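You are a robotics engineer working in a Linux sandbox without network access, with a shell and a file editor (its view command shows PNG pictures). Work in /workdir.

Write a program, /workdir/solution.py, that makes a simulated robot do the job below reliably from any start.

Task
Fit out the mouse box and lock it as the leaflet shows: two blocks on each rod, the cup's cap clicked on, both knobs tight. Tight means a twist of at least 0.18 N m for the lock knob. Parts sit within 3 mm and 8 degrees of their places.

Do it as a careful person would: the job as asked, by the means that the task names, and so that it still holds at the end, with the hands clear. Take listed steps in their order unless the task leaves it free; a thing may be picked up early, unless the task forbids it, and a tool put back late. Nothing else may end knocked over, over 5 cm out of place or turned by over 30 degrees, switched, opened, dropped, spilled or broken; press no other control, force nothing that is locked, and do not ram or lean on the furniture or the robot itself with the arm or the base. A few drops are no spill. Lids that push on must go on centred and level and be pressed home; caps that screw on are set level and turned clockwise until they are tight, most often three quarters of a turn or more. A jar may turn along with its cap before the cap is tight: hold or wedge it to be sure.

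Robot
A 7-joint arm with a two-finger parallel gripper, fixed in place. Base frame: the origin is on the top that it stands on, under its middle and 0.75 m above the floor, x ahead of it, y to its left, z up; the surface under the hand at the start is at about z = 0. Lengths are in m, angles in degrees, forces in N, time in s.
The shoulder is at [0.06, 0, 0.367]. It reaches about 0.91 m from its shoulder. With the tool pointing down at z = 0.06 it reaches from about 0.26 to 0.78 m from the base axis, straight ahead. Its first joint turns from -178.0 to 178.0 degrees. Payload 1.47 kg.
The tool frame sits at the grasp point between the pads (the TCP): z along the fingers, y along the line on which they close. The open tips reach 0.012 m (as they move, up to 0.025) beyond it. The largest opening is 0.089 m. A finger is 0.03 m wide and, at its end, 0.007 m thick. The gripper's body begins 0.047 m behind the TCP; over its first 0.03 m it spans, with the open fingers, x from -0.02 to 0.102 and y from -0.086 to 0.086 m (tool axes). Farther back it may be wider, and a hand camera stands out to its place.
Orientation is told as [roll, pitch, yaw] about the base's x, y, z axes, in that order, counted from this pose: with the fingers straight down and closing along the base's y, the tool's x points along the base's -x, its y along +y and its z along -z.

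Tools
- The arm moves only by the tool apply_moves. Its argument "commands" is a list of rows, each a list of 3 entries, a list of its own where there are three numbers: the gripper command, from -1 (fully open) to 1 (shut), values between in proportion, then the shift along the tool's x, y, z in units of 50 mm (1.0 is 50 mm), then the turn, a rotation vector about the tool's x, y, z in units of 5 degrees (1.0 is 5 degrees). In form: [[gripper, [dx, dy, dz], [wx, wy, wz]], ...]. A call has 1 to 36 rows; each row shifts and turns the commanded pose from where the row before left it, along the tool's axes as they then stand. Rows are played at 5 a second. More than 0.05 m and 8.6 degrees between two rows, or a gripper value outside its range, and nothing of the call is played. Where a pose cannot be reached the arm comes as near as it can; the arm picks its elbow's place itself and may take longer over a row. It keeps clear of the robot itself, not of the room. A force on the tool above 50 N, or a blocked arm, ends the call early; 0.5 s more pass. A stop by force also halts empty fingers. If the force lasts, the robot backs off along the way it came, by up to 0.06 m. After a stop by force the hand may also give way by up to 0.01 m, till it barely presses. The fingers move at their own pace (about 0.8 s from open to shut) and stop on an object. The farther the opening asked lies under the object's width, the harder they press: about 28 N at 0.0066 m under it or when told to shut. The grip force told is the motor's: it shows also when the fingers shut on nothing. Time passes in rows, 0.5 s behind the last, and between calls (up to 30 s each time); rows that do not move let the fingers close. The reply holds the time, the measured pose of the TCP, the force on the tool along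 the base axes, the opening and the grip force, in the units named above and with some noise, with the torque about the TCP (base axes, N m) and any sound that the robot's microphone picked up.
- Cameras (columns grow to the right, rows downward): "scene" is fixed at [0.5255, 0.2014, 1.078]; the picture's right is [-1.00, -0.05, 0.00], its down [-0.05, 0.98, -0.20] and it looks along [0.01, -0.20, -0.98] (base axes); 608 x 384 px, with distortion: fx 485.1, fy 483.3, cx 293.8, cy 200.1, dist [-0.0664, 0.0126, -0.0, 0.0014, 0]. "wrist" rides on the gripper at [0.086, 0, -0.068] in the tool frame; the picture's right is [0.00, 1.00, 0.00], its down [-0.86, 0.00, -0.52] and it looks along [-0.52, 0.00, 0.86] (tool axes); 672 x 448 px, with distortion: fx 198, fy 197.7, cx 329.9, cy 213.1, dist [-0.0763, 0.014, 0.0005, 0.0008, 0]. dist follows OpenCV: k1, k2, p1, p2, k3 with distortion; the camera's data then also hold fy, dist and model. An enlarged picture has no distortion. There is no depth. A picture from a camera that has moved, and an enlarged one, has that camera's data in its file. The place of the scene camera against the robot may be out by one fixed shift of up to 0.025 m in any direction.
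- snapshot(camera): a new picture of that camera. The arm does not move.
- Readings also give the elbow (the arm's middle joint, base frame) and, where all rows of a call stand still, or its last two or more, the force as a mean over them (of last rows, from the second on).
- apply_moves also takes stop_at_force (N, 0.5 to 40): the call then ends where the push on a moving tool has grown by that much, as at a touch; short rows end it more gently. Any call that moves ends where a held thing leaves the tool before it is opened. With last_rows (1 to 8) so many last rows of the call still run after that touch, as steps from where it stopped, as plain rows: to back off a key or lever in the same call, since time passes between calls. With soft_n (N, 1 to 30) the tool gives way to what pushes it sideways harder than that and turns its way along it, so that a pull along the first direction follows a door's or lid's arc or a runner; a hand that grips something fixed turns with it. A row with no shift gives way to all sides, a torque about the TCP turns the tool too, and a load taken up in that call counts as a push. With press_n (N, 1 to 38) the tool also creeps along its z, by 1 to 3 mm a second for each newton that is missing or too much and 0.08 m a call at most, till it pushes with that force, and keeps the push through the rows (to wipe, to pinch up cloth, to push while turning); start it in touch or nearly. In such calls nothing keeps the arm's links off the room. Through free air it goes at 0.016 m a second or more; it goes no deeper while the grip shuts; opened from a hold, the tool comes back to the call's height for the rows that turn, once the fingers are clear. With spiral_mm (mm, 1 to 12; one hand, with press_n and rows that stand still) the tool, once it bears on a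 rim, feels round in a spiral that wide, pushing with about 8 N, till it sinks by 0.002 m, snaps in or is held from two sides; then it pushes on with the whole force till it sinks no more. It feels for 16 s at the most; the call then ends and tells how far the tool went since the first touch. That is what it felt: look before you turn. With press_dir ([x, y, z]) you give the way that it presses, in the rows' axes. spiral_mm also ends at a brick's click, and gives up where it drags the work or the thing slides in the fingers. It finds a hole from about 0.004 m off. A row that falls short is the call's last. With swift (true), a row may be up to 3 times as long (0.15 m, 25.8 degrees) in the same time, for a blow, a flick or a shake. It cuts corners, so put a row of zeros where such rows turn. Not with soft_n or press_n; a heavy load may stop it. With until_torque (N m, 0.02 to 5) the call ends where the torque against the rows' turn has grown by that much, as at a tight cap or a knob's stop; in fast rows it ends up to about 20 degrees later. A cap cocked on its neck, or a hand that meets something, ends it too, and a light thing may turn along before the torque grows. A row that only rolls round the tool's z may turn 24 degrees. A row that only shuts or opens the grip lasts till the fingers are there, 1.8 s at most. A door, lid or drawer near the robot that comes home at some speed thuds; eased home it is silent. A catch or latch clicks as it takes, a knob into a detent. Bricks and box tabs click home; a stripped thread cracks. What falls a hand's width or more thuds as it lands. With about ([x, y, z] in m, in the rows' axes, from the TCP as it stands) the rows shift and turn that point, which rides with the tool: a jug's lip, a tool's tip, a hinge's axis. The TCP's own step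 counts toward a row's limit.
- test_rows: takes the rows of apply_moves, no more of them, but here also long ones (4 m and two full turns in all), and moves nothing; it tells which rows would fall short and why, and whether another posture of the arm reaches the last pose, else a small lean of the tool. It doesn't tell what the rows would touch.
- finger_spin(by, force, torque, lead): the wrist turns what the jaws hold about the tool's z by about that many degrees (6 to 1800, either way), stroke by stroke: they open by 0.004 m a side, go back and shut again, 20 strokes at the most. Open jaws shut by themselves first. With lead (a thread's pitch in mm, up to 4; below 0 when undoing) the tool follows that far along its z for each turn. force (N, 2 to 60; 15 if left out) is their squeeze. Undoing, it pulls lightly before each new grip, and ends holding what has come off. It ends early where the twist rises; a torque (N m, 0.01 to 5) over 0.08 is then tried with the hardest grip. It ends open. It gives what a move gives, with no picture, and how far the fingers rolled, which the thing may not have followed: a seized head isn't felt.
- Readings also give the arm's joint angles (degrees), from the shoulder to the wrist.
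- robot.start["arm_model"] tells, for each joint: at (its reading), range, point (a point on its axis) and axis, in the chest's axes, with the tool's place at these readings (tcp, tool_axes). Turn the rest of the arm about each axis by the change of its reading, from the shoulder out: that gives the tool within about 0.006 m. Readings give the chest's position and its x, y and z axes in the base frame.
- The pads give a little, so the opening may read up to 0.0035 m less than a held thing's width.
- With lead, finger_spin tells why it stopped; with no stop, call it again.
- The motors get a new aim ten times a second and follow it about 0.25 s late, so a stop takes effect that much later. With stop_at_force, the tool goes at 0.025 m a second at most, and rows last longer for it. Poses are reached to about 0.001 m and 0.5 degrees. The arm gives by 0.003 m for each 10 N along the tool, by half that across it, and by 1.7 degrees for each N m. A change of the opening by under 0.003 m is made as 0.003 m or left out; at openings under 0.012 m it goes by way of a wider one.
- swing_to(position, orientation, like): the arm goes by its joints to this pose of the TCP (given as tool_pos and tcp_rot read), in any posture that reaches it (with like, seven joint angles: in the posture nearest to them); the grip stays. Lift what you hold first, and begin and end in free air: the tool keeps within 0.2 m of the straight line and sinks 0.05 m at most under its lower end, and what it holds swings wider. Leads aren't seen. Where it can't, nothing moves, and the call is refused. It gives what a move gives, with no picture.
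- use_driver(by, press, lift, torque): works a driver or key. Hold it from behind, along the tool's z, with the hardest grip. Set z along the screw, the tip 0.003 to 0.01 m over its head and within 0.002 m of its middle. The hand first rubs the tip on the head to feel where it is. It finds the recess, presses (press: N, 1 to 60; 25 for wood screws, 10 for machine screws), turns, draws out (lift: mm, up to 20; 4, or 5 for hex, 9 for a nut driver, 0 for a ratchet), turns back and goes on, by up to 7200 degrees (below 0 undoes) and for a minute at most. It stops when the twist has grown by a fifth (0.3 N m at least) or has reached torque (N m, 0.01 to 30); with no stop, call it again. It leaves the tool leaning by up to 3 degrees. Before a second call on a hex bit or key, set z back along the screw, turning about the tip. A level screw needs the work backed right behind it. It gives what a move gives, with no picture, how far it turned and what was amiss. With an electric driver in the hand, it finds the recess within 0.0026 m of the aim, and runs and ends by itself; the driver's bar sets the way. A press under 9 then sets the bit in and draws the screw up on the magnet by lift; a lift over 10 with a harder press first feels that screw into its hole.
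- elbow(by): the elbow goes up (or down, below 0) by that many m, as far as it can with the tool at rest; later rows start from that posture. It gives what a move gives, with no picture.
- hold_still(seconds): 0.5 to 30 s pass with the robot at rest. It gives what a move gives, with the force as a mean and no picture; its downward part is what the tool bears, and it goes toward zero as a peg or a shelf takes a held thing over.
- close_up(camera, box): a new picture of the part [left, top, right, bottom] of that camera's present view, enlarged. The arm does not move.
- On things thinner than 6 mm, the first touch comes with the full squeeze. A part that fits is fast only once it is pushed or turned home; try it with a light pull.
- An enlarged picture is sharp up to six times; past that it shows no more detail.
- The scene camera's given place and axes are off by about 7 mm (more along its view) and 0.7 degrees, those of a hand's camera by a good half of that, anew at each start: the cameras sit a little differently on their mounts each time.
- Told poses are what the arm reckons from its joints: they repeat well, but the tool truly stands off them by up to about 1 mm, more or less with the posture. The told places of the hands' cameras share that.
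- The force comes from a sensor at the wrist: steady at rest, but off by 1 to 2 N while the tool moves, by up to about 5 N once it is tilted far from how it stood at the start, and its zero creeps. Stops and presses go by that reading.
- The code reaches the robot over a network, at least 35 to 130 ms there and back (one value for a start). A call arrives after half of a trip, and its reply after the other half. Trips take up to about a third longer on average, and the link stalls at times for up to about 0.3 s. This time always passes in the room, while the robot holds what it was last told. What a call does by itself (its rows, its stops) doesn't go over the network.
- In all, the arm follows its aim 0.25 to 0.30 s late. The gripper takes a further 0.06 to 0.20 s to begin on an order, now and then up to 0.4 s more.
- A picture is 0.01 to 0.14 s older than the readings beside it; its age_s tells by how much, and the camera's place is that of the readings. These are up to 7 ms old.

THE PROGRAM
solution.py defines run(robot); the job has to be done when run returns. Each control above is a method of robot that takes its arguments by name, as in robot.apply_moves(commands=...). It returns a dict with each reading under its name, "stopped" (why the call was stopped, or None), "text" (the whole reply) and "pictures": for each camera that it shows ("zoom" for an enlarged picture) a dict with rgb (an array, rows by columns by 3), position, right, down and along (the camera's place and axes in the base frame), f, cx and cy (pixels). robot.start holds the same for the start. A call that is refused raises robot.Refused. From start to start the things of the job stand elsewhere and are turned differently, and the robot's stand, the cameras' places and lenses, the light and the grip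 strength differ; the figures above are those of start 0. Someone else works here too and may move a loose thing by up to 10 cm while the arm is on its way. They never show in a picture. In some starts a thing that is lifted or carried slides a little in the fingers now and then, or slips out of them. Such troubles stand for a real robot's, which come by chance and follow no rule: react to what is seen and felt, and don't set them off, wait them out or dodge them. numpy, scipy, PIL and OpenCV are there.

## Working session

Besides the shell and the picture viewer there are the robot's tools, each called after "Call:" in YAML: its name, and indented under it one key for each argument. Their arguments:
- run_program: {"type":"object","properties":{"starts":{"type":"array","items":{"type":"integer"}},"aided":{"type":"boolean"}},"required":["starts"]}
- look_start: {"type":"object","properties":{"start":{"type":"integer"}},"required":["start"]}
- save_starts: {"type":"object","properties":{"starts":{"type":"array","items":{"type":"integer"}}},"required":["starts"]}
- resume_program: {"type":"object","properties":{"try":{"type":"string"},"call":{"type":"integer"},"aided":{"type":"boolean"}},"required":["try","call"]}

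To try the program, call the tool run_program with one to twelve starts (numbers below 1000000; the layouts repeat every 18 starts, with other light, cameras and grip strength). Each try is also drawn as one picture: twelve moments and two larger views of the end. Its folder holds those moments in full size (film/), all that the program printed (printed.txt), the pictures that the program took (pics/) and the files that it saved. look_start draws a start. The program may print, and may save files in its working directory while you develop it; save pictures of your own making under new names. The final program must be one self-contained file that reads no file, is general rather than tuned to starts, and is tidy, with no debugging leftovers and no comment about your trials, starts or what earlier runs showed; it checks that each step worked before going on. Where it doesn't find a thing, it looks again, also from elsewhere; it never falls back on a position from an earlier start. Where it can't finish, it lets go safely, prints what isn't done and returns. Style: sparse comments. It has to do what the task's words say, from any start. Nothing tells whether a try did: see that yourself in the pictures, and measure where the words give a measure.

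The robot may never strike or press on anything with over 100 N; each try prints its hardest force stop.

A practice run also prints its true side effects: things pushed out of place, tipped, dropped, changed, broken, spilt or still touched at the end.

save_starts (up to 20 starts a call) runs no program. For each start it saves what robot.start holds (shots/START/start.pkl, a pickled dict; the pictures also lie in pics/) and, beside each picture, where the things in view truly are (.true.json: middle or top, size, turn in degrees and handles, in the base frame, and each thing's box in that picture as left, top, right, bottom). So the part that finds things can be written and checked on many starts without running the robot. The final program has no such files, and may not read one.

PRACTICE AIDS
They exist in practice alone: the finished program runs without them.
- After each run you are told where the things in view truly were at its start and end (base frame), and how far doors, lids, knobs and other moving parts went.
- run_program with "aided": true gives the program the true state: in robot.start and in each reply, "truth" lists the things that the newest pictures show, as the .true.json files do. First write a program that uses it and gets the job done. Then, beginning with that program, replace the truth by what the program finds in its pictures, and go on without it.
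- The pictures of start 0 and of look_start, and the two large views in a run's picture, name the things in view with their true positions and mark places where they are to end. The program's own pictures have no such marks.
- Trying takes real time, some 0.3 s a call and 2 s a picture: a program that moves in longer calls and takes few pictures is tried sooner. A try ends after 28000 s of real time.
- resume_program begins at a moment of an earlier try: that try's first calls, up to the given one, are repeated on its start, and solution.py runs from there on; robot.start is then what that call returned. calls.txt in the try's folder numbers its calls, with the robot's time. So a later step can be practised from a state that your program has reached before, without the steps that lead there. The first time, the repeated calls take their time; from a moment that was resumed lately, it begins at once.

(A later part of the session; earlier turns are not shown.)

```bash
cd /workdir && wc -l dev/src/* && cat dev/build.sh && cat dev/src/10_geometry.py dev/src/20_models.py
```

```text
  132 dev/src/10_geometry.py
  282 dev/src/20_models.py
  296 dev/src/30_vision.py
  113 dev/src/35_search.py
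  150 dev/src/40_arm.py
  138 dev/src/50_plan.py
  526 dev/src/60_job.py
 1637 total
#!/bin/bash
cd /workdir; cat dev/src/*.py > dev/lib.py
if [ "$1" = final ]; then cp dev/lib.py solution.py; else cat dev/lib.py dev/trace.py $(for f in "$@"; do echo dev/$f.py; done) > solution.py; fi
python -c "import ast;ast.parse(open('solution.py').read())"
"""Fits out the mouse box and locks it.

Poses are 4x4 matrices in the bench frame: its origin lies on the table under the box, x runs along
the box toward the lid, y toward the baffles' holders. Lengths are in m, angles in degrees.
"""
import functools
import itertools
from dataclasses import dataclass, replace

import cv2
import numpy as np
from scipy.optimize import least_squares
from scipy.spatial.transform import Rotation

MM = 0.001
EX, EY, UP = np.eye(3)
TOOL_DOWN = np.diag([-1.0, 1.0, -1.0])


class Trouble(Exception):
    """A step did not work; another look and another try may mend it."""


class Lost(Trouble):
    """A part has to be looked for."""

    def __init__(self, message, kind, near):
        super().__init__(message)
        self.kind, self.near = kind, near


# ---------------------------------------------------------------- geometry

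def turn(vector):
    return Rotation.from_rotvec(vector, degrees=True).as_matrix()


def turn_vector(R):
    return Rotation.from_matrix(R).as_rotvec(degrees=True)


def unit(v):
    return v / (np.linalg.norm(v, axis=-1, keepdims=True) + 1e-12)


def dot(a, b):
    return (a * b).sum(-1)


def across(v, direction):
    """The part of v that is square to a unit direction."""
    return v - dot(v, direction)[..., None] * direction


def angle(a, b):
    return np.degrees(np.arccos(np.clip(dot(unit(a), unit(b)), -1, 1)))


def apart(a, b):
    """The distance between points as seen from above."""
    return np.linalg.norm(np.subtract(a, b)[..., :2], axis=-1)


def swing(a, b):
    """The least rotation that takes direction a to direction b."""
    return turn(unit(np.cross(a, b)) * angle(a, b))


def rigid(R=np.eye(3), at=(0, 0, 0)):
    T = np.eye(4)
    T[:3, :3], T[:3, 3] = R, at
    return T


def inverse(T):
    return rigid(T[:3, :3].T, -T[:3, :3].T @ T[:3, 3])


def apply(T, points):
    return np.asarray(points) @ T[:3, :3].T + T[:3, 3]


def moved(T, shift=(0, 0, 0), R=np.eye(3)):
    """T shifted, and turned about its own origin, along the outer frame's axes."""
    return rigid(R @ T[:3, :3], T[:3, 3] + shift)


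def line(start, goal, step, degrees=7):
    """Poses from start (left out) to goal in even steps."""
    shift, by = goal[:3, 3] - start[:3, 3], turn_vector(goal[:3, :3] @ start[:3, :3].T)
    count = max(1, int(np.ceil(max(np.linalg.norm(shift) / step, np.linalg.norm(by) / degrees))))
    return [moved(start, shift * t, turn(by * t)) for t in np.arange(1, count + 1) / count]


def grid(*axes):
    return np.stack(np.meshgrid(*axes, indexing='ij'), -1).reshape(-1, len(axes))


def span(low, high, step):
    return np.linspace(low, high, int(np.ceil((high - low) / step - 1e-6)) + 1)


def slab(x0, x1, y0, y1, z, step=0.7 * MM):
    return grid(span(x0, x1, step), span(y0, y1, step), [z])


def disc(x, y, z, radius, step=0.7 * MM):
    points = slab(-radius, radius, -radius, radius, z, step)
    return points[np.hypot(points[:, 0], points[:, 1]) <= radius] + [x, y, 0]


def skin(low, high, step):
    """Points on the six faces of a cuboid."""
    axes = [span(a, b, step) for a, b in zip(low, high)]
    return np.vstack([grid(*[a[[0, -1]] if j == i else a for j, a in enumerate(axes)]) for i in range(3)])


def circle(x, y, z, radius, count=48):
    """An edge: rows of point, tangent and the direction from which it can be seen."""
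    a = np.arange(count) * 2 * np.pi / count
    c, s, zero = np.cos(a), np.sin(a), np.zeros(count)
    return np.c_[x + radius * c, y + radius * s, z + zero, -s, c, zero, zero, zero, zero + np.sign(z)]


def rectangle(x0, x1, y0, y1, z, step):
    corners = np.array([[x0, y0, z], [x1, y0, z], [x1, y1, z], [x0, y1, z]])
    rows = []
    for a, b in zip(corners, np.roll(corners, -1, 0)):
        count = max(2, round(np.linalg.norm(b - a) / step))
        rows += [[*(a + (b - a) * (i + 0.5) / count), *unit(b - a), 0, 0, np.sign(z)] for i in range(count)]
    return np.array(rows)


# ---------------------------------------------------------------- the kit

BOARD, BOARD_TOP = (-0.35, 0.35, -0.125, 0.215), 0.005
FLOOR, RIM = 0.031, 0.081
SLOT_X, SLOT_Y = 0.0648, 0.012
SOCKET_X, SOCKET_Y, SOCKET_TOP = 0.065, -0.030, 0.043
RING_Y = -0.035
STUD_X, STUD_TOP = 0.120, 0.097
LABEL = (-0.075, 0.075, 0.0215, 0.064)
HANDLE = (-0.035, -0.0065, 0.002), (0.035, 0.0065, 0.022)


@dataclass
class Pinch:
    """Two opposite faces to grip. In its frame the fingers close along y, on a patch of x and z."""
    frame: np.ndarray
    width: float
    patch: tuple
    bite: float
    pitches: range
    lowest: float = -1.0


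@dataclass(eq=False)
class Kind:
    """hull gives the silhouette, marks the other edges, sketch a few edges for searching, core the coloured points."""
    name: str
    size: np.ndarray
    cloud: np.ndarray
    hull: np.ndarray = None
    marks: np.ndarray = None
    sketch: np.ndarray = None
    core: np.ndarray = None
    colour: str = None
    pinches: tuple = ()
    round: bool = False
    either_way_up: bool = False

    def symmetries(self):
        spins = range(0, 360, 10 if self.round else 180 if self.either_way_up else 360)
        flips = (0, 180) if self.either_way_up else (0,)
        return np.array([turn(spin * UP) @ turn(flip * EY) for flip in flips for spin in spins])


@dataclass(eq=False)
class Body:
    kind: Kind
    pose: np.ndarray

    @property
    def at(self):
        return self.pose[:3, 3]

    @property
    def axis(self):
        flipped = self.kind.either_way_up and self.pose[2, 2] < 0
        return self.pose[:3, 2] * (-1 if flipped else 1)

    @property
    def top(self):
        return self.at + self.axis * self.kind.size[2] / 2

    @property
    def tilt(self):
        return angle(self.axis, UP)

    @property
    def cloud(self):
        return apply(self.pose, self.kind.cloud)

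    @property
    def hull(self):
        return apply(self.pose, self.kind.hull)


def round_kind(name, profile, rings, bite=0, colour=None, either_way_up=False):
    """profile: radius and height (mm) of the outer corners; rings: those of the circles on its faces."""
    profile, rings = np.array(profile) * MM, np.array(rings) * MM
    if either_way_up:
        profile, rings = np.vstack([profile, profile * [1, -1]]), np.vstack([rings, rings * [1, -1]])
    r, h = abs(profile).max(0)
    wall = profile[profile[:, 0] == r, 1]
    cloud = [circle(0, 0, z, r, int(r * 9000))[:, :3] for z in span(-h, h, 0.7 * MM)] + [disc(0, 0, z, r) for z in (h, -h)]
    hull = np.vstack([circle(0, 0, z, radius)[:, :3] for radius, z in profile])
    marks = np.vstack([circle(0, 0, z, radius, 12 + int(2 * radius / MM)) for radius, z in rings])
    step = (3 * np.pi * r + 2 * np.ptp(wall)) / 36
    near, far = (circle(0, 0, z, r, int(2 * np.pi * r / step))[:, :6] for z in (wall.max(), wall.min()))
    sides = grid([-r, r], [0], span(wall.min(), wall.max(), step), [0], [0], [1])
    sketch = np.pad(np.vstack([near, far[far[:, 1] > 0], sides]), ((0, 0), (0, 1)), constant_values=1)
    if h > 3 * r:  # a slender thing's sides must not run on past its ends
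        beyond = h + np.array([4, 8, 12]) * MM
        sketch = np.vstack([sketch, grid([-r, r], [0], np.r_[beyond, -beyond], [0], [0], [1], [-1.5])])
    core = np.vstack([np.eye(3), -np.eye(3)]) * [r, r, h] * 0.7
    pinches = (Pinch(np.eye(3), 2 * r, (0, wall.min(), wall.max()), bite * MM, range(-90, 91, 10) if either_way_up else range(-180, 180, 10)),
               *(Pinch(turn(s * EX), 2 * h, (0.7 * r, -0.7 * r, 0.7 * r), r, range(1)) for s in (90, -90)))
    return Kind(name, 2 * np.array([r, r, h]), np.vstack(cloud), hull, marks, sketch, core, colour, pinches, True, either_way_up)


def baffle_kind():
    half = np.array([42, 2, 24.5]) * MM
    x, y, z = half
    hull = np.vstack([grid(*zip(-h, h)) for h in half - 0.7 * MM * (1 - np.eye(3))])
    sketch = rectangle(-x, x, -z, z, 1, 7 * MM)[:, [0, 6, 1, 3, 5, 4, 8]]
    core = grid(np.linspace(-0.9 * x, 0.9 * x, 5), [0], [-0.85 * z, 0, 0.85 * z])
    pitches = range(-90, 91, 10)
    pinches = (Pinch(np.eye(3), 2 * y, (x, -z, z), 0.018, pitches), Pinch(turn(90 * UP), 2 * x, (y, -z, z), 0.018, pitches),
               Pinch(turn(90 * EX), 2 * z, (x, -y, y), 0.004, range(-30, 31, 10)))
    return Kind('baffle', 2 * half, skin(-half, half, 0.7 * MM), hull, np.zeros((0, 9)), sketch, core, 'orange', pinches, False, True)


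def lid_kind():
    half = np.array([132, 72, 2]) * MM
    (x, y, z), (hx, hy, top) = half, HANDLE[1]
    cloud = np.vstack([skin(-half, half, 0.7 * MM), skin(*HANDLE, 0.7 * MM)])
    marks = np.vstack([rectangle(*LABEL, z, 5 * MM)] + [circle(s * STUD_X, 0, z, 3.8 * MM, 16) for s in (1, -1)])
    sketch = np.vstack([rectangle(-x, x, -y, y, z, 0.025), rectangle(*LABEL, z, 0.02)])[:, [0, 1, 2, 3, 4, 5, 8]]
    core = grid(np.linspace(-0.07, 0.07, 8), [0.025, 0.061], [z])
    pinches = tuple(Pinch(turn(heading * UP), 2 * long, (short, z, top), 0.012, range(-50, 51, 5), z + 3 * MM)
                    for heading, long, short in ((90, hx, hy), (270, hx, hy), (0, hy, hx), (180, hy, hx)))
    return Kind('lid', 2 * half, cloud, grid(*zip(-half, half)), marks, sketch, core, 'yellow', pinches)


def box_kind():
    clouds = [slab(-0.135, 0.135, -0.075, 0.075, 0.028), slab(-0.11, 0.11, -0.07, 0.07, FLOOR)]
    marks = [rectangle(-0.1097, 0.1097, -0.0698, 0.0698, RIM, 4 * MM), rectangle(-0.1072, 0.1072, -0.0673, 0.0673, RIM, 6 * MM),
             circle(0, RING_Y, 0.0345, 0.0204, 40)]
    clouds += [circle(0, RING_Y, 0.035, r * MM, 200)[:, :3] for r in (18.5, 19.2, 20)]
    for s in (1, -1):
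        blocks = [(0.1075, 0.11, -0.07, 0.07), (0, 0.11, 0.0675, 0.07), (0, 0.11, -0.07, -0.0675), (0.11, 0.13, -0.01, 0.01),
                  (0.019, 0.0285, 0.007, 0.0176), (0.101, 0.108, 0.007, 0.0176)]
        clouds += [slab(*block, RIM) * [s, 1, 1] for block in blocks]
        clouds += [disc(s * SOCKET_X, SOCKET_Y, SOCKET_TOP, 0.008)]
        marks += [circle(s * SOCKET_X, SOCKET_Y, SOCKET_TOP, r, 24) for r in (0.008, 0.0049)]
        marks += [circle(s * STUD_X, 0, STUD_TOP, 0.002, 12), rectangle(s * 0.019, s * 0.022, 0.007, 0.0176, 0.0805, 2 * MM)]
    return Kind('box', np.array([0.27, 0.15, STUD_TOP]), np.vstack(clouds), marks=np.vstack(marks))


BOX, BAFFLE, LID = box_kind(), baffle_kind(), lid_kind()
ROD = round_kind('rod', [(2, 24), (3, 23)], [(2, 24)], 17, either_way_up=True)
BLOCK = round_kind('block', [(13.5, 8), (14.05, 7.5)], [(14.05, 7.7), (3.75, 6.6)], 12, 'teal', True)
CUP = round_kind('cup', [(16.6, 13), (17.1, 12.5), (17.1, -12.5), (16.6, -13)], [(17, 12.7), (14.4, 13.2), (17, -12.7)], 14)
CAP = round_kind('cap', [(19, 5), (20, 4), (20, -4), (19, -5)], [(19, 5), (19, -5)], 7, 'red')
KNOB = round_kind('knob', [(13.2, 8.4), (14.15, 7.4), (14.15, -3.6), (10, -8.5)], [(14.15, 7.5), (3.25, 7.7), (3.25, -8.5)], 10, 'yellow')
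STUD = round_kind('stud', [(2, 8), (3, 7), (3, -8)], [(2, 8)])
ROD_HOLDER = round_kind('rod holder', [(8, 7.5), (8.5, 7), (8.5, -7.5)], [(8.3, 7.3), (4.6, 7.5)])
BAFFLE_HOLDER = Kind('baffle holder', np.array([0.06, 0.017, 0.014]), slab(-0.03, 0.03, -0.0085, 0.0085, 0.007))


@dataclass(eq=False)
class Seat:
    """A place for a part. It goes in over the last `entry` m, onto `guide`, and may stand `proud` till it is driven home."""
    kind: Kind
    pose: np.ndarray
    entry: float = 0.0
    guide: Kind = None
    proud: float = 0.0
    any_heading: bool = False

    @property
    def at(self):
        return self.pose[:3, 3]

    def holds(self, body):
        if body.kind is not self.kind or apart(body.at, self.at) > 3 * MM or not -3 * MM < body.at[2] - self.at[2] < self.proud + 3 * MM:
            return False
        turns = self.pose[:3, :3].T @ body.pose[:3, :3] @ self.kind.symmetries
        return body.tilt < 7 and (self.kind.round or np.linalg.norm(turn_vector(turns), axis=1).min() < 7)


def leaflet():
    """The seats in the box's frame, in the order of the leaflet's steps."""
    def seat(kind, x, y, foot, *more):
        return Seat(kind, rigid(at=(x, y, foot + kind.size[2] / 2)), *more)

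    sides = (1, -1)
    return [*(seat(BAFFLE, s * SLOT_X, SLOT_Y, FLOOR, RIM - FLOOR) for s in sides),
            *(seat(ROD, s * SOCKET_X, SOCKET_Y, FLOOR, SOCKET_TOP - FLOOR) for s in sides),
            *(seat(BLOCK, s * SOCKET_X, SOCKET_Y, foot, FLOOR + ROD.size[2] - foot, ROD)
              for foot in (SOCKET_TOP, SOCKET_TOP + BLOCK.size[2]) for s in sides),
            seat(CUP, 0, RING_Y, FLOOR, 0.005), seat(CAP, 0, RING_Y, 0.0505, 0.007, CUP, 0.003),
            seat(LID, 0, 0, RIM, STUD_TOP - RIM),
            *(seat(KNOB, s * STUD_X, 0, RIM + LID.size[2], 0.012, STUD, 0.006) for s in sides)]


class Relief:
    """A height map of the bench and what stands on it."""
    LOW, SHAPE = np.array([-0.7, -0.45]), (1250, 900)

    def __init__(self, heights):
        self.heights = heights
        self.widened = {0: heights}

    @classmethod
    def bare(cls, base):
        """Table and board, the robot's stand, and a bank for all that stands behind the board."""
        points = np.c_[grid(*map(np.arange, cls.SHAPE)) * MM + cls.LOW, np.zeros(np.prod(cls.SHAPE))]
        (x, y, _), (sx, sy, _) = points.T, apply(inverse(base), points).T
        heights = BOARD_TOP * ((x > BOARD[0]) & (x < BOARD[1]) & (y > BOARD[2]) & (y < BOARD[3]))
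        heights = np.maximum(heights, np.clip((BOARD[2] - 0.01 - y) * 2.4, 0, 0.28))
        heights = np.maximum(heights, 0.1 * ((abs(sx) < 0.14) & (sy > -0.13) & (sy < 0.215)))
        return cls(heights.reshape(cls.SHAPE).astype(np.float32))

    def cells(self, points):
        i = ((points[..., 0] - self.LOW[0]) / MM + 0.5).astype(int).clip(0, self.SHAPE[0] - 1)
        j = ((points[..., 1] - self.LOW[1]) / MM + 0.5).astype(int).clip(0, self.SHAPE[1] - 1)
        return i * self.SHAPE[1] + j

    def plus(self, clouds):
        heights = self.heights.copy()
        for points in clouds:
            np.maximum.at(heights.ravel(), self.cells(points), points[:, 2].astype(np.float32))
        return Relief(heights)

    def under(self, points, margin=0):
        """The greatest height within so many mm of each point."""
        if margin not in self.widened:
            self.widened[margin] = cv2.dilate(self.heights, np.ones((2 * margin + 1,) * 2, np.uint8))
        return self.widened[margin].ravel()[self.cells(points)]

    def shortfall(self, points, margin=0):
        """How far a set of points has to rise to be clear."""
        return (self.under(points, margin) - points[..., 2]).max(-1)

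    def hit(self, eye, ray, above=0.0):
        """Where a ray first comes down to so far above the relief."""
        points = eye + unit(ray) * np.arange(0.03, 0.8, MM)[:, None]
        return points[np.argmax(self.under(points) + above >= points[:, 2])]

    def hides(self, points, eye):
        rays = points[:, None] + unit(eye - points)[:, None] * np.arange(0.004, 0.12, 0.0015)[:, None]
        return self.shortfall(rays) > 1.2 * MM


# ---------------------------------------------------------------- the hand

FULL_GAP = 0.0889
FINGER = np.array([  # half width, inner and outer face from the pad, start and end behind the tip
    [16, 0, 7, 0, 38], [9, 0, 12.5, 8, 40], [15, 3, 17, 38, 65], [12, 17, 24, 44, 65], [12, 24, 31, 51, 70],
    [7, 31, 51, 56, 85]]) * MM
PALM = np.array([[(-28, -51, -90), (28, 51, -47)], [(-54, -48, -135), (38, 48, -78)], [(-48, -48, -300), (48, 48, -135)]]) * MM
CAMERA_HOUSING = np.array([(61, -18, -108), (112, 18, -58)]) * MM


def tip_reach(gap):
    """How far the fingertips stand beyond the tool frame; they swing on 55 mm links."""
    return np.sqrt(0.055 ** 2 - (gap / 2 - 0.009) ** 2) - 0.030


def hand_cuboids(gap):
    tip, cuboids = tip_reach(gap), []
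    for (x, y0, y1, h0, h1), side in itertools.product(FINGER, (1, -1)):
        y0, y1 = sorted([side * (gap / 2 + y0), side * (gap / 2 + y1)])
        cuboids.append([(-x, y0, tip - h1), (x, y1, tip - h0)])
    return np.concatenate([cuboids, PALM])


@functools.cache
def hand_points(gap):
    """Points on the hand's surface in the tool frame, from the fingertips back."""
    cuboids = [*hand_cuboids(gap), CAMERA_HOUSING]
    steps = [3.6] * 2 + [5] * (2 * len(FINGER) - 2) + [9, 25, 35, 9]
    points = np.vstack([skin(low, high, step * MM) for (low, high), step in zip(cuboids, steps)])
    points = points[np.argsort(-points[:, 2], kind='stable')]
    # the corners of the fingertips are rounded
    centre = np.array([0.012, 0, tip_reach(gap) - 0.004])
    beyond = (abs(points) * [1, 0, 0] + points * [0, 0, 1] - centre)
    corner = (beyond[:, 0] > 0) & (beyond[:, 2] > 0)
    excess = beyond[corner] - unit(beyond[corner]) * np.minimum(np.linalg.norm(beyond[corner], axis=1), 0.004)[:, None]
    points[corner] -= excess * np.c_[np.sign(points[corner, 0]), np.ones((corner.sum(), 2))]
    return points


def hand_hides(points, eye, gap):
    """Which points the hand hides from the eye; all in the tool frame."""
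    cuboids = hand_cuboids(gap)[:-1]
    ray = points - eye + 1e-9
    t = (cuboids[:, :, None] - eye) / ray
    enter, leave = t.min(1).max(-1), t.max(1).min(-1)
    return ((enter < leave) & (enter < 0.98) & (leave > 0)).any(0)
```

```bash
cd /workdir && cat dev/src/30_vision.py dev/src/35_search.py
```

```text
# ---------------------------------------------------------------- pictures

TINTS = {'teal': (-1, 1, 0), 'red': (1, -0.7, -0.3), 'yellow': (0.4, 0.6, -1), 'orange': (1, -0.3, -0.7)}


class View:
    """A picture without distortion, with the camera's pose and the hand's."""

    def __init__(self, picture, base, mount=np.eye(4), tool=None, gap=FULL_GAP, held=None):
        self.rgb = np.asarray(picture['rgb'], np.float32)
        self.f, self.centre = picture['f'], np.array([picture['cx'], picture['cy']])
        axes = Rotation.from_matrix(np.c_[picture['right'], picture['down'], picture['along']]).as_matrix()
        self.told = base @ rigid(axes, picture['position'])
        self.mount, self.tool, self.gap, self.held = mount, tool, gap, held
        self.channels = {}

    @property
    def pose(self):
        return self.told @ self.mount

    @property
    def eye(self):
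        return self.pose[:3, 3]

    def project(self, points):
        v = apply(inverse(self.pose), points)
        return v[..., :2] / np.maximum(v[..., 2:], MM) * self.f + self.centre

    def rays(self, pixels):
        pixels = np.asarray(pixels, float)
        return np.concatenate([(pixels - self.centre) / self.f, np.ones_like(pixels[..., :1])], -1) @ self.pose[:3, :3].T

    def on_level(self, pixels, z):
        rays = self.rays(pixels)
        return self.eye + rays * (z - self.eye[2]) / np.minimum(rays[..., 2:], -0.05)

    def scale(self, point):
        """Pixels to the metre at a point."""
        return self.f / max(apply(inverse(self.pose), point)[2], 0.02)

    def behind_hand(self, points):
        to_tool = inverse(self.tool)
        return hand_hides(apply(to_tool, points), apply(to_tool, self.eye), self.gap)

    def sees(self, points, relief):
        pixels = self.project(points)
        inside = ((pixels > 4) & (pixels < np.array(self.rgb.shape[1::-1]) - 5)).all(-1)
        return inside & ~self.behind_hand(points) & ~relief.hides(points, self.eye)

    def cover(self, bodies):
        """The pixels that some bodies take up."""
        mask = np.zeros(self.rgb.shape[:2], np.float32)
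        for body in bodies:
            border = cv2.convexHull(self.project(body.hull).clip(-1e4, 1e4).astype(np.int32))
            cv2.fillConvexPoly(mask, border, 1)
            cv2.polylines(mask, [border], True, 1, 2 + int(2 * MM * self.scale(body.at)))
        return mask

    def clear(self):
        """The pixels that the hand leaves free."""
        height, width = self.rgb.shape[:2]
        pixels = grid(np.linspace(0, height, 56), np.linspace(0, width, 84))[:, ::-1]
        free = ~self.behind_hand(self.eye + self.rays(pixels)).reshape(56, 84)
        free = cv2.resize(cv2.erode(free.astype(np.float32), None), (width, height))
        return np.pad(free[2:-2, 2:-2], 2)

    def channel(self, name):
        if name not in self.channels:
            rgb = cv2.GaussianBlur(self.rgb, (0, 0), 0.9)
            if name in TINTS:
                self.channels[name] = rgb @ np.float32(TINTS[name]) / (rgb.mean(2) + 40)
            else:
                self.channels[name] = np.log(rgb.mean(2) + 10)
        return self.channels[name]

    def mask(self, colour):
        logs = np.log(cv2.GaussianBlur(self.rgb, (0, 0), 1.0) + 10)
        rg, gb = logs[..., 0] - logs[..., 1], logs[..., 1] - logs[..., 2]
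        return {'teal': (rg < -0.33) & (gb < 0.33) & (gb > -0.1), 'red': rg - gb > 0.5,
                'yellow': (gb > 0.55) & (rg < 0.3 * gb + 0.02) & (rg > -0.1),
                'orange': (rg > 0.33) & (gb > 0.38) & (rg > 0.42 * gb)}[colour]

    def grain(self, blur):
        """Edge directions as doubled angles, of nearly the same weight for weak and strong edges."""
        key = round(blur, 1)
        if key not in self.channels:
            logs = np.log(cv2.GaussianBlur(self.rgb, (0, 0), 1.2) + 10)
            gx, gy = cv2.Sobel(logs, -1, 1, 0), cv2.Sobel(logs, -1, 0, 1)
            xx, yy, xy = (gx * gx).mean(2), (gy * gy).mean(2), (gx * gy).mean(2)
            field = np.dstack([xx - yy, 2 * xy]) / (xx + yy + 6 * np.median(xx + yy) + 1e-4)[..., None]
            self.channels[key] = cv2.GaussianBlur(field, (0, 0), max(key, 0.5))
        return self.channels[key]


def sample(image, pixels):
    flat = np.asarray(pixels, np.float32).reshape(-1, 2)
    padded = np.vstack([flat, np.zeros((-len(flat) % 512, 2), np.float32)]).reshape(-1, 512, 2)
    values = cv2.remap(image, padded, None, cv2.INTER_LINEAR, borderMode=cv2.BORDER_REPLICATE)
    return values.reshape(-1, *image.shape[2:])[:len(flat)].reshape(*np.shape(pixels)[:-1], *image.shape[2:])


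def outline(body, view, count=90):
    """Points and tangents along the body's silhouette, which runs clockwise in the picture."""
    vertices = body.hull
    order = cv2.convexHull(view.project(vertices).astype(np.float32), returnPoints=False).ravel()
    a, b = vertices[order], vertices[np.roll(order, -1)]
    lengths = np.linalg.norm(np.cross(b - a, unit(a - view.eye)), axis=1) + 1e-9
    ends = np.cumsum(lengths)
    along = (np.arange(count) + 0.5) * ends[-1] / count
    i = np.searchsorted(ends, along)
    return b[i] - (b - a)[i] * ((ends[i] - along) / lengths[i])[:, None], unit(b - a)[i]


def contours(body, view, relief):
    """The edges of a body that a view should show: points, tangents, and which lie on the silhouette."""
    marks, R = body.kind.marks, body.pose[:3, :3]
    points, tangents = apply(body.pose, marks[:, :3]), marks[:, 3:6] @ R.T
    facing = (marks[:, 6:] @ R.T * unit(view.eye - points)).sum(1) > 0.25
    points, tangents, rim = points[facing], tangents[facing], np.zeros(facing.sum(), bool)
    if body.kind.hull is not None:
        edge, along = outline(body, view)
        border = view.project(edge).astype(np.float32)
        gap = 0.7 * MM * view.scale(body.at)
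        inner = np.array([cv2.pointPolygonTest(border, tuple(p), True) > gap for p in view.project(points)], bool)
        points, tangents = np.vstack([edge, points[inner]]), np.vstack([along, tangents[inner]])
        rim = np.arange(len(points)) < len(edge)
    seen = view.sees(points, relief)
    if view.held not in (None, body) and len(points):
        seen &= sample(view.cover([view.held]), view.project(points)) < 0.5
    return points[seen], tangents[seen], rim[seen]


def trace(body, view, relief, reach):
    """Looks for each edge across its expected place.

    Returns the model points whose edge was found, the normals of the planes through the eye and
    those edges, and how many points were in sight.
    """
    points, tangents, rim = contours(body, view, relief)
    if not len(points):
        return points, points, 0
    pixels = view.project(points)
    along = unit(view.project(points + 1e-4 * tangents) - pixels)
    outward = along[:, ::-1] * [1, -1]
    radius = max(reach * view.scale(body.at), 2.0)
    step = max(0.5, radius / 30)
    offsets = np.arange(-round(radius / step) - 2, round(radius / step) + 3) * step
    lines = pixels[:, None, None] + offsets[:, None, None] * outward[:, None, None] + np.c_[[-3, -1, 1, 3]] * along[:, None, None]

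    def slope(channel):
        profile = sample(view.channel(channel), lines).mean(2)
        return (profile[:, :-2] - profile[:, 2:]) / (2 * step)

    strength = abs(slope('grey'))
    tinted = rim & bool(body.kind.colour) & (body.kind is not LID)
    if tinted.any():
        strength[tinted] = slope(body.kind.colour)[tinted]
    floor = np.where(tinted, 0.03, 0.008)
    before, here, after = strength[:, :-2], strength[:, 1:-1], strength[:, 2:]
    peaks = here * ((here >= before) & (here > after) & (here > floor[:, None]))
    best = (peaks * np.exp(-0.7 * (offsets[2:-2] / radius) ** 2)).argmax(1)
    pick = np.arange(len(points)), best
    bend = np.minimum(before[pick] - 2 * here[pick] + after[pick], -1e-9)
    found = peaks[pick] > 0
    edge = pixels + outward * (offsets[best + 2] + found * step * (before[pick] - after[pick]) / (2 * bend))[:, None]
    normals = unit(np.cross(view.rays(edge), view.rays(edge + along)))
    return points[found], normals[found], len(points)


def fit(body, views, relief, shift, tilt, reaches=(3, 1.5, 0.8, 0.5), mount=None):
    """Moves the body onto its edges and returns the share of them that match.

    shift (mm) and tilt (degrees) tell how far the pose may be out along and about the bench's axes,
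    or about the columns of a matrix. With a mount, the camera's seat on the hand is corrected too.
    """
    spread = np.zeros((12, 12))
    for i, (size, factor) in enumerate([(shift, MM), (tilt, np.pi / 180)]):
        spread[3 * i:3 * i + 3, 3 * i:3 * i + 3] = factor * (size if np.ndim(size) == 2 else np.eye(3) * size)
    if mount is not None:
        spread[6:, 6:] = np.diag([5 * MM] * 3 + [0.012] * 3)
    total = np.zeros(12)
    for reach in np.multiply(reaches, MM):
        seen = [trace(body, view, relief, reach) for view in views]
        local = [apply(inverse(body.pose), points) for points, _, _ in seen]
        for _ in range(3):
            H, g = np.eye(12), -total
            for view, own, (_, normals, count) in zip(views, local, seen):
                points, R = apply(body.pose, own), view.pose[:3, :3]
                miss = (normals * (points - view.eye)).sum(1)
                J = np.c_[normals, np.cross(points - body.at, normals),
                          -normals @ R, -np.cross(points - view.eye, normals) @ R] @ spread
                width = max(reach / 3, 0.7 / view.scale(body.at))
                weight = 1 / (1 + (miss / width) ** 2) / max(count, 40) / (0.06 * MM) ** 2
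                H, g = H + J.T @ (J * weight[:, None]), g - J.T @ (weight * miss)
            step = np.linalg.solve(H, g)
            total, step = total + step, spread @ step
            body.pose = moved(body.pose, step[:3], turn(np.degrees(step[3:6])))
            if mount is not None:
                mount[:] = mount @ rigid(turn(np.degrees(step[9:])), step[6:9])
    return match(body, views, relief)


def match(body, views, relief):
    hits, count = 0, 0
    for view in views:
        points, normals, in_sight = trace(body, view, relief, MM)
        hits += (abs((normals * (points - view.eye)).sum(1)) < max(0.4 * MM, 1 / view.scale(body.at))).sum()
        count += in_sight
    return hits / max(count, 40)


def likeness(body, views, relief, shifts, blur, most=150):
    """How well the pictures' edges run along the body's at each of many shifts."""
    total, count = np.zeros(len(shifts)), np.zeros(len(shifts))
    for view in views:
        points, tangents, _ = contours(body, view, relief)
        keep = np.linspace(0, len(points) - 1, min(most, len(points))).astype(int)
        points, tangents = points[keep], tangents[keep]
        if len(points):
            x, y = unit(view.project(points + 1e-4 * tangents) - view.project(points)).T
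            grain = sample(view.grain(blur * view.scale(body.at)), view.project(points + shifts[:, None]))
            total += grain[..., 0] @ (y * y - x * x) - grain[..., 1] @ (2 * x * y)
            count += len(points)
    return total / np.maximum(count, 30)


def slide_to_edges(body, views, relief, reach, step, turns=(0,)):
    """Moves the body to the best of a grid of shifts (mm) and turns about the vertical."""
    shifts = grid(*[span(-r, r, step) for r in reach]) * MM
    best = -1, body.pose
    for by in turns:
        trial = Body(body.kind, moved(body.pose, R=turn(by * UP)))
        scores = likeness(trial, views, relief, shifts, 0.4 * step * MM)
        if scores.max() > best[0]:
            best = scores.max(), moved(trial.pose, shifts[scores.argmax()])
    body.pose = best[1]
    return best[0]


def spot_box(view):
    """The rough pose of a dark box with two orange baffles beside it, or None."""
    orange = view.mask('orange')
    seeds = view.on_level(np.argwhere(orange)[:, ::-1], 0.04) if orange.any() else np.zeros((0, 3))
    seeds = np.unique(np.round(seeds[np.hypot(*seeds[:, :2].T) < 1.0, :2] / 0.008), axis=0) * 0.008
    seeds = seeds[::len(seeds) // 250 + 1]
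    if not len(seeds):
        return None
    orange, grey = cv2.GaussianBlur(orange.astype(np.float32), (0, 0), 1.5), view.channel('grey')
    baffles = [grid(s * np.array([0.03, 0.046, 0.062, 0.078, 0.094]), [0.15], [0.03, 0.045]) for s in (1, -1)]
    inside = grid(span(-0.1, 0.1, 0.04), span(-0.06, 0.06, 0.04), [0.075])
    around = np.vstack([grid(span(-0.1, 0.1, 0.04), [-0.085, 0.085], [0.075]), grid([-0.122, 0.122], [-0.055, -0.03, 0.03, 0.055], [0.075])])
    best = 0.12, None
    for heading, side in itertools.product(range(0, 360, 3), (1, -1)):
        R = turn(heading * UP)
        centres = np.c_[seeds, np.zeros(len(seeds))] - R @ [side * 0.062, 0.15, 0]

        def mean(image, points):
            return sample(image, view.project(centres[:, None] + points @ R.T)).mean(1)

        score = np.sqrt(mean(orange, baffles[0]) * mean(orange, baffles[1])) * (mean(grey, around) - mean(grey, inside))
        if score.max() > best[0]:
            best = score.max(), rigid(R, centres[score.argmax()])
    return best[1]


def home_in(box, views, bare, reach, turns):
    """Finds the box's edges from a rough pose; returns the share of them that match."""
    for scope, step, by in ((reach, 2.5, turns), ((3, 3, 4), 1, (-1, -0.5, 0, 0.5, 1))):
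        slide_to_edges(box, views, bare.plus([box.cloud]), scope, step, by)
    return fit(box, views, bare.plus([box.cloud]), 3, (0.5, 0.5, 1), (1.2, 0.8, 0.5))


def calibrate(box, views, bare, mount):
    """Corrects the box's pose and the camera's mount from views all round the box."""
    sightings = []
    for view in views:
        seen = Body(BOX, box.pose)
        if home_in(seen, [view], bare, (20, 20, 20), range(-4, 5, 2)) > 0.4:
            sightings.append((view.told, inverse(view.pose) @ seen.pose))
    if len(sightings) < 3:
        return 0
    corners = grid([-0.1, 0.1], [-0.06, 0.06], [0.07])

    def poses(x):
        return rigid(turn(x[3:6]), x[:3] * MM), moved(box.pose, x[6:9] * MM, turn(x[9] * UP))

    def misses(x):
        seat, place = poses(x)
        gaps = [apply(told @ seat @ seen, corners) - apply(place, corners) for told, seen in sightings]
        return np.r_[np.ravel(gaps) / (0.7 * MM), x[:3] / (4, 4, 8), x[3:6] / 0.6]

    mount[:], box.pose = poses(least_squares(misses, np.zeros(10), loss='soft_l1').x)
    return fit(box, views, bare.plus([box.cloud]), 3, (0.1, 0.1, 1), (1.2, 0.8, 0.5, 0.5), mount)


# ---------------------------------------------------------------- searching for parts

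class Search:
    """Scores many poses of one kind of part against some views, leaving out the parts already known."""

    def __init__(self, kind, views, relief, known):
        self.kind, self.views, self.relief = kind, views, relief
        self.free = [view.clear * (1 - view.cover([body for body in known if body.kind is kind])) for view in views]
        self.masks = [free * cv2.GaussianBlur(view.mask(kind.colour).astype(np.float32), (0, 0), 1.5)
                      for view, free in zip(views, self.free) if kind.colour]
        self.random = np.random.default_rng(0)

    def score(self, R, at, blur):
        kind, total = self.kind, np.zeros(len(at))
        sketch, weights = kind.sketch[:, :6].astype(np.float32), kind.sketch[:, 6] / (kind.sketch[:, 6] > 0).sum()
        for i, view in enumerate(self.views):
            grain = view.grain(blur * view.scale(np.median(at, 0))) * self.free[i][..., None]
            for part in np.array_split(np.arange(len(at)), len(at) // 8000 + 1):
                centres, frames = apply(inverse(view.pose), at[part]), view.pose[:3, :3].T @ R[part]
                if kind.round:
                    axes = frames[..., 2] * -np.sign(dot(frames[..., 2], centres))[:, None]
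                    near = unit(across(-centres, axes))
                    frames = np.stack([np.cross(near, axes), near, axes], -1)
                centres, frames = centres.astype(np.float32)[..., None], frames.astype(np.float32)

                def pixels(points):
                    v = frames @ points.T.astype(np.float32) + centres
                    return (v[:, :2] / np.maximum(v[:, 2:], MM) * view.f).transpose(0, 2, 1) + view.centre.astype(np.float32)

                edge = pixels(sketch[:, :3])
                x, y = (pixels(sketch[:, :3] + MM * sketch[:, 3:]) - edge).transpose(2, 0, 1)
                seen = sample(grain, edge)
                agreement = (seen[..., 0] * (y * y - x * x) - seen[..., 1] * 2 * x * y) / (x * x + y * y + 0.02)
                total[part] += np.where(weights > 0, agreement, agreement.clip(0)) @ weights
                if kind.colour:
                    total[part] += 0.6 * sample(self.masks[i], pixels(kind.core)).mean(1)
        return total / len(self.views)

    def colour_share(self, body):
        """How much of the body's core that is in sight has its colour."""
        if not self.kind.colour:
            return 1.0
        core = apply(body.pose, self.kind.core)
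        shares = np.concatenate([sample(mask, view.project(core))[view.sees(core, self.relief)]
                                 for view, mask in zip(self.views, self.masks)])
        return shares.mean() if len(shares) else 0.0

    def spots(self, centre, radius, step):
        """Points near a centre where the part may lie; for a coloured part, only near its colour."""
        points = disc(*centre[:2], 0, radius, step)
        points = points[(points[:, 1] > BOARD[2] - 0.015) & (self.relief.under(points) < 0.095)]
        points[:, 2] = self.relief.under(points) + self.kind.size.min() / 2
        if self.kind.colour and len(points):
            view, reach = self.views[0], 0.05 if self.kind is LID else 0.012
            blobs = cv2.morphologyEx((self.masks[0] > 0.5).astype(np.uint8), cv2.MORPH_OPEN, None)
            distance = cv2.distanceTransform(1 - blobs, cv2.DIST_L2, 3)
            points = points[sample(distance, view.project(points)) < reach * view.scale(centre)]
        return points

    def rest(self, R, at):
        """Lets poses down onto the relief."""
        cloud = self.kind.cloud
        probes = np.vstack([cloud[::len(cloud) // 24], self.kind.hull[::len(self.kind.hull) // 12 + 1]]) * [0.9, 0.9, 1]
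        for part in np.array_split(np.arange(len(at)), len(at) // 8000 + 1):
            at[part, 2] += self.relief.shortfall(probes @ R[part].transpose(0, 2, 1) + at[part, None])
        return R, at

    def standing(self, centre, radius):
        headings = [0] if self.kind.round else range(0, 180 if self.kind.either_way_up else 360, 6)
        spots = self.spots(centre, radius, (2 if self.kind.round else 8 if self.kind is LID else 3) * MM)
        R, at = np.tile(turn(np.outer(headings, UP)), (len(spots), 1, 1)), np.repeat(spots, len(headings), 0)
        level = np.where(self.relief.under(at) > 0.025, self.relief.under(at), BOARD_TOP * (self.relief.under(at, 8) > 0))
        return R, np.c_[at[:, :2], level + self.kind.size[2] / 2]

    def fallen(self, centre, radius, seats):
        """Poses of all sorts: lying, leaning, and stuck askew in a seat."""
        random, spots = self.random, self.spots(centre, radius, MM)
        count = min(len(spots) * (6 if self.kind is ROD else 30), 200000)
        likely = {ROD: [90], LID: [0], BAFFLE: [90]}.get(self.kind, [0, 90, 90, 180])
        tilts = np.where(random.random(count) < 0.5, random.choice(likely, count), random.uniform(0, 60 if self.kind is LID else 180, count))
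        spins = np.where(random.random(count) < 0.6, random.choice([0, 0, 90], count), random.uniform(0, 360, count))
        R = Rotation.from_euler('zxz', np.c_[spins, tilts, random.uniform(0, 360, count)], degrees=True).as_matrix()
        poses = [self.rest(R, spots[random.integers(max(len(spots), 1), size=count)])] if count else []
        for seat in seats:
            R = turn(random.normal(0, (12, 12, 3), (8000, 3)) * random.random((8000, 1)) * 2) @ seat.pose[:3, :3]
            foot = seat.at + (random.uniform(0, seat.entry, (8000, 1)) - self.kind.size[2] / 2) * UP
            poses.append((R, foot + R[..., 2] * self.kind.size[2] / 2 + random.normal(0, 2 * MM, (8000, 3))))
        return [np.concatenate(column) for column in zip(*poses)] if poses else (R, spots)

    def best(self, R, at, upright, count):
        """Refines the likeliest poses that lie apart; returns their matches and bodies, the best first."""
        if not len(at):
            return []
        coarse = (1.2 if self.kind.round else 3) * MM
        scores, found = self.score(R, at, coarse), []
        lever, free = self.kind.size.max() / 2, np.array([1, 1, 0] if upright else [1, 1, 1])
        for _ in range(count):
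            i = scores.argmax()
            if scores[i] < (0.3 if self.kind.colour else 0.06):
                break
            body = Body(self.kind, rigid(R[i], at[i]))
            scores[(np.linalg.norm(at - at[i], axis=1) < 0.012) & (upright | (abs(R[..., 2] @ R[i, :, 2]) > 0.9))] = -1
            for size in coarse * np.array([2, 2, 1.5, 1, 1, 0.6]):
                noise = self.random.normal(0, size, (2, 250, 3)) * self.random.random((1, 250, 1)) * (np.arange(250) > 0)[:, None]
                turns = turn(np.degrees(noise[0] / lever) * (UP if upright else 1.5)) @ body.pose[:3, :3]
                places = body.at + noise[1] * free
                j = self.score(turns, places, size / 2).argmax()
                body.pose = rigid(turns[j], places[j])
            shift, tilt = ((2, 2, 0.2), (0.2, 0.2, 2)) if upright else (2, 4)
            found.append((fit(body, self.views, self.relief, shift, tilt, (2, 1, 0.6)) * min(1, self.colour_share(body) / 0.7), body))
        return sorted(found, key=lambda pair: -pair[0])
```

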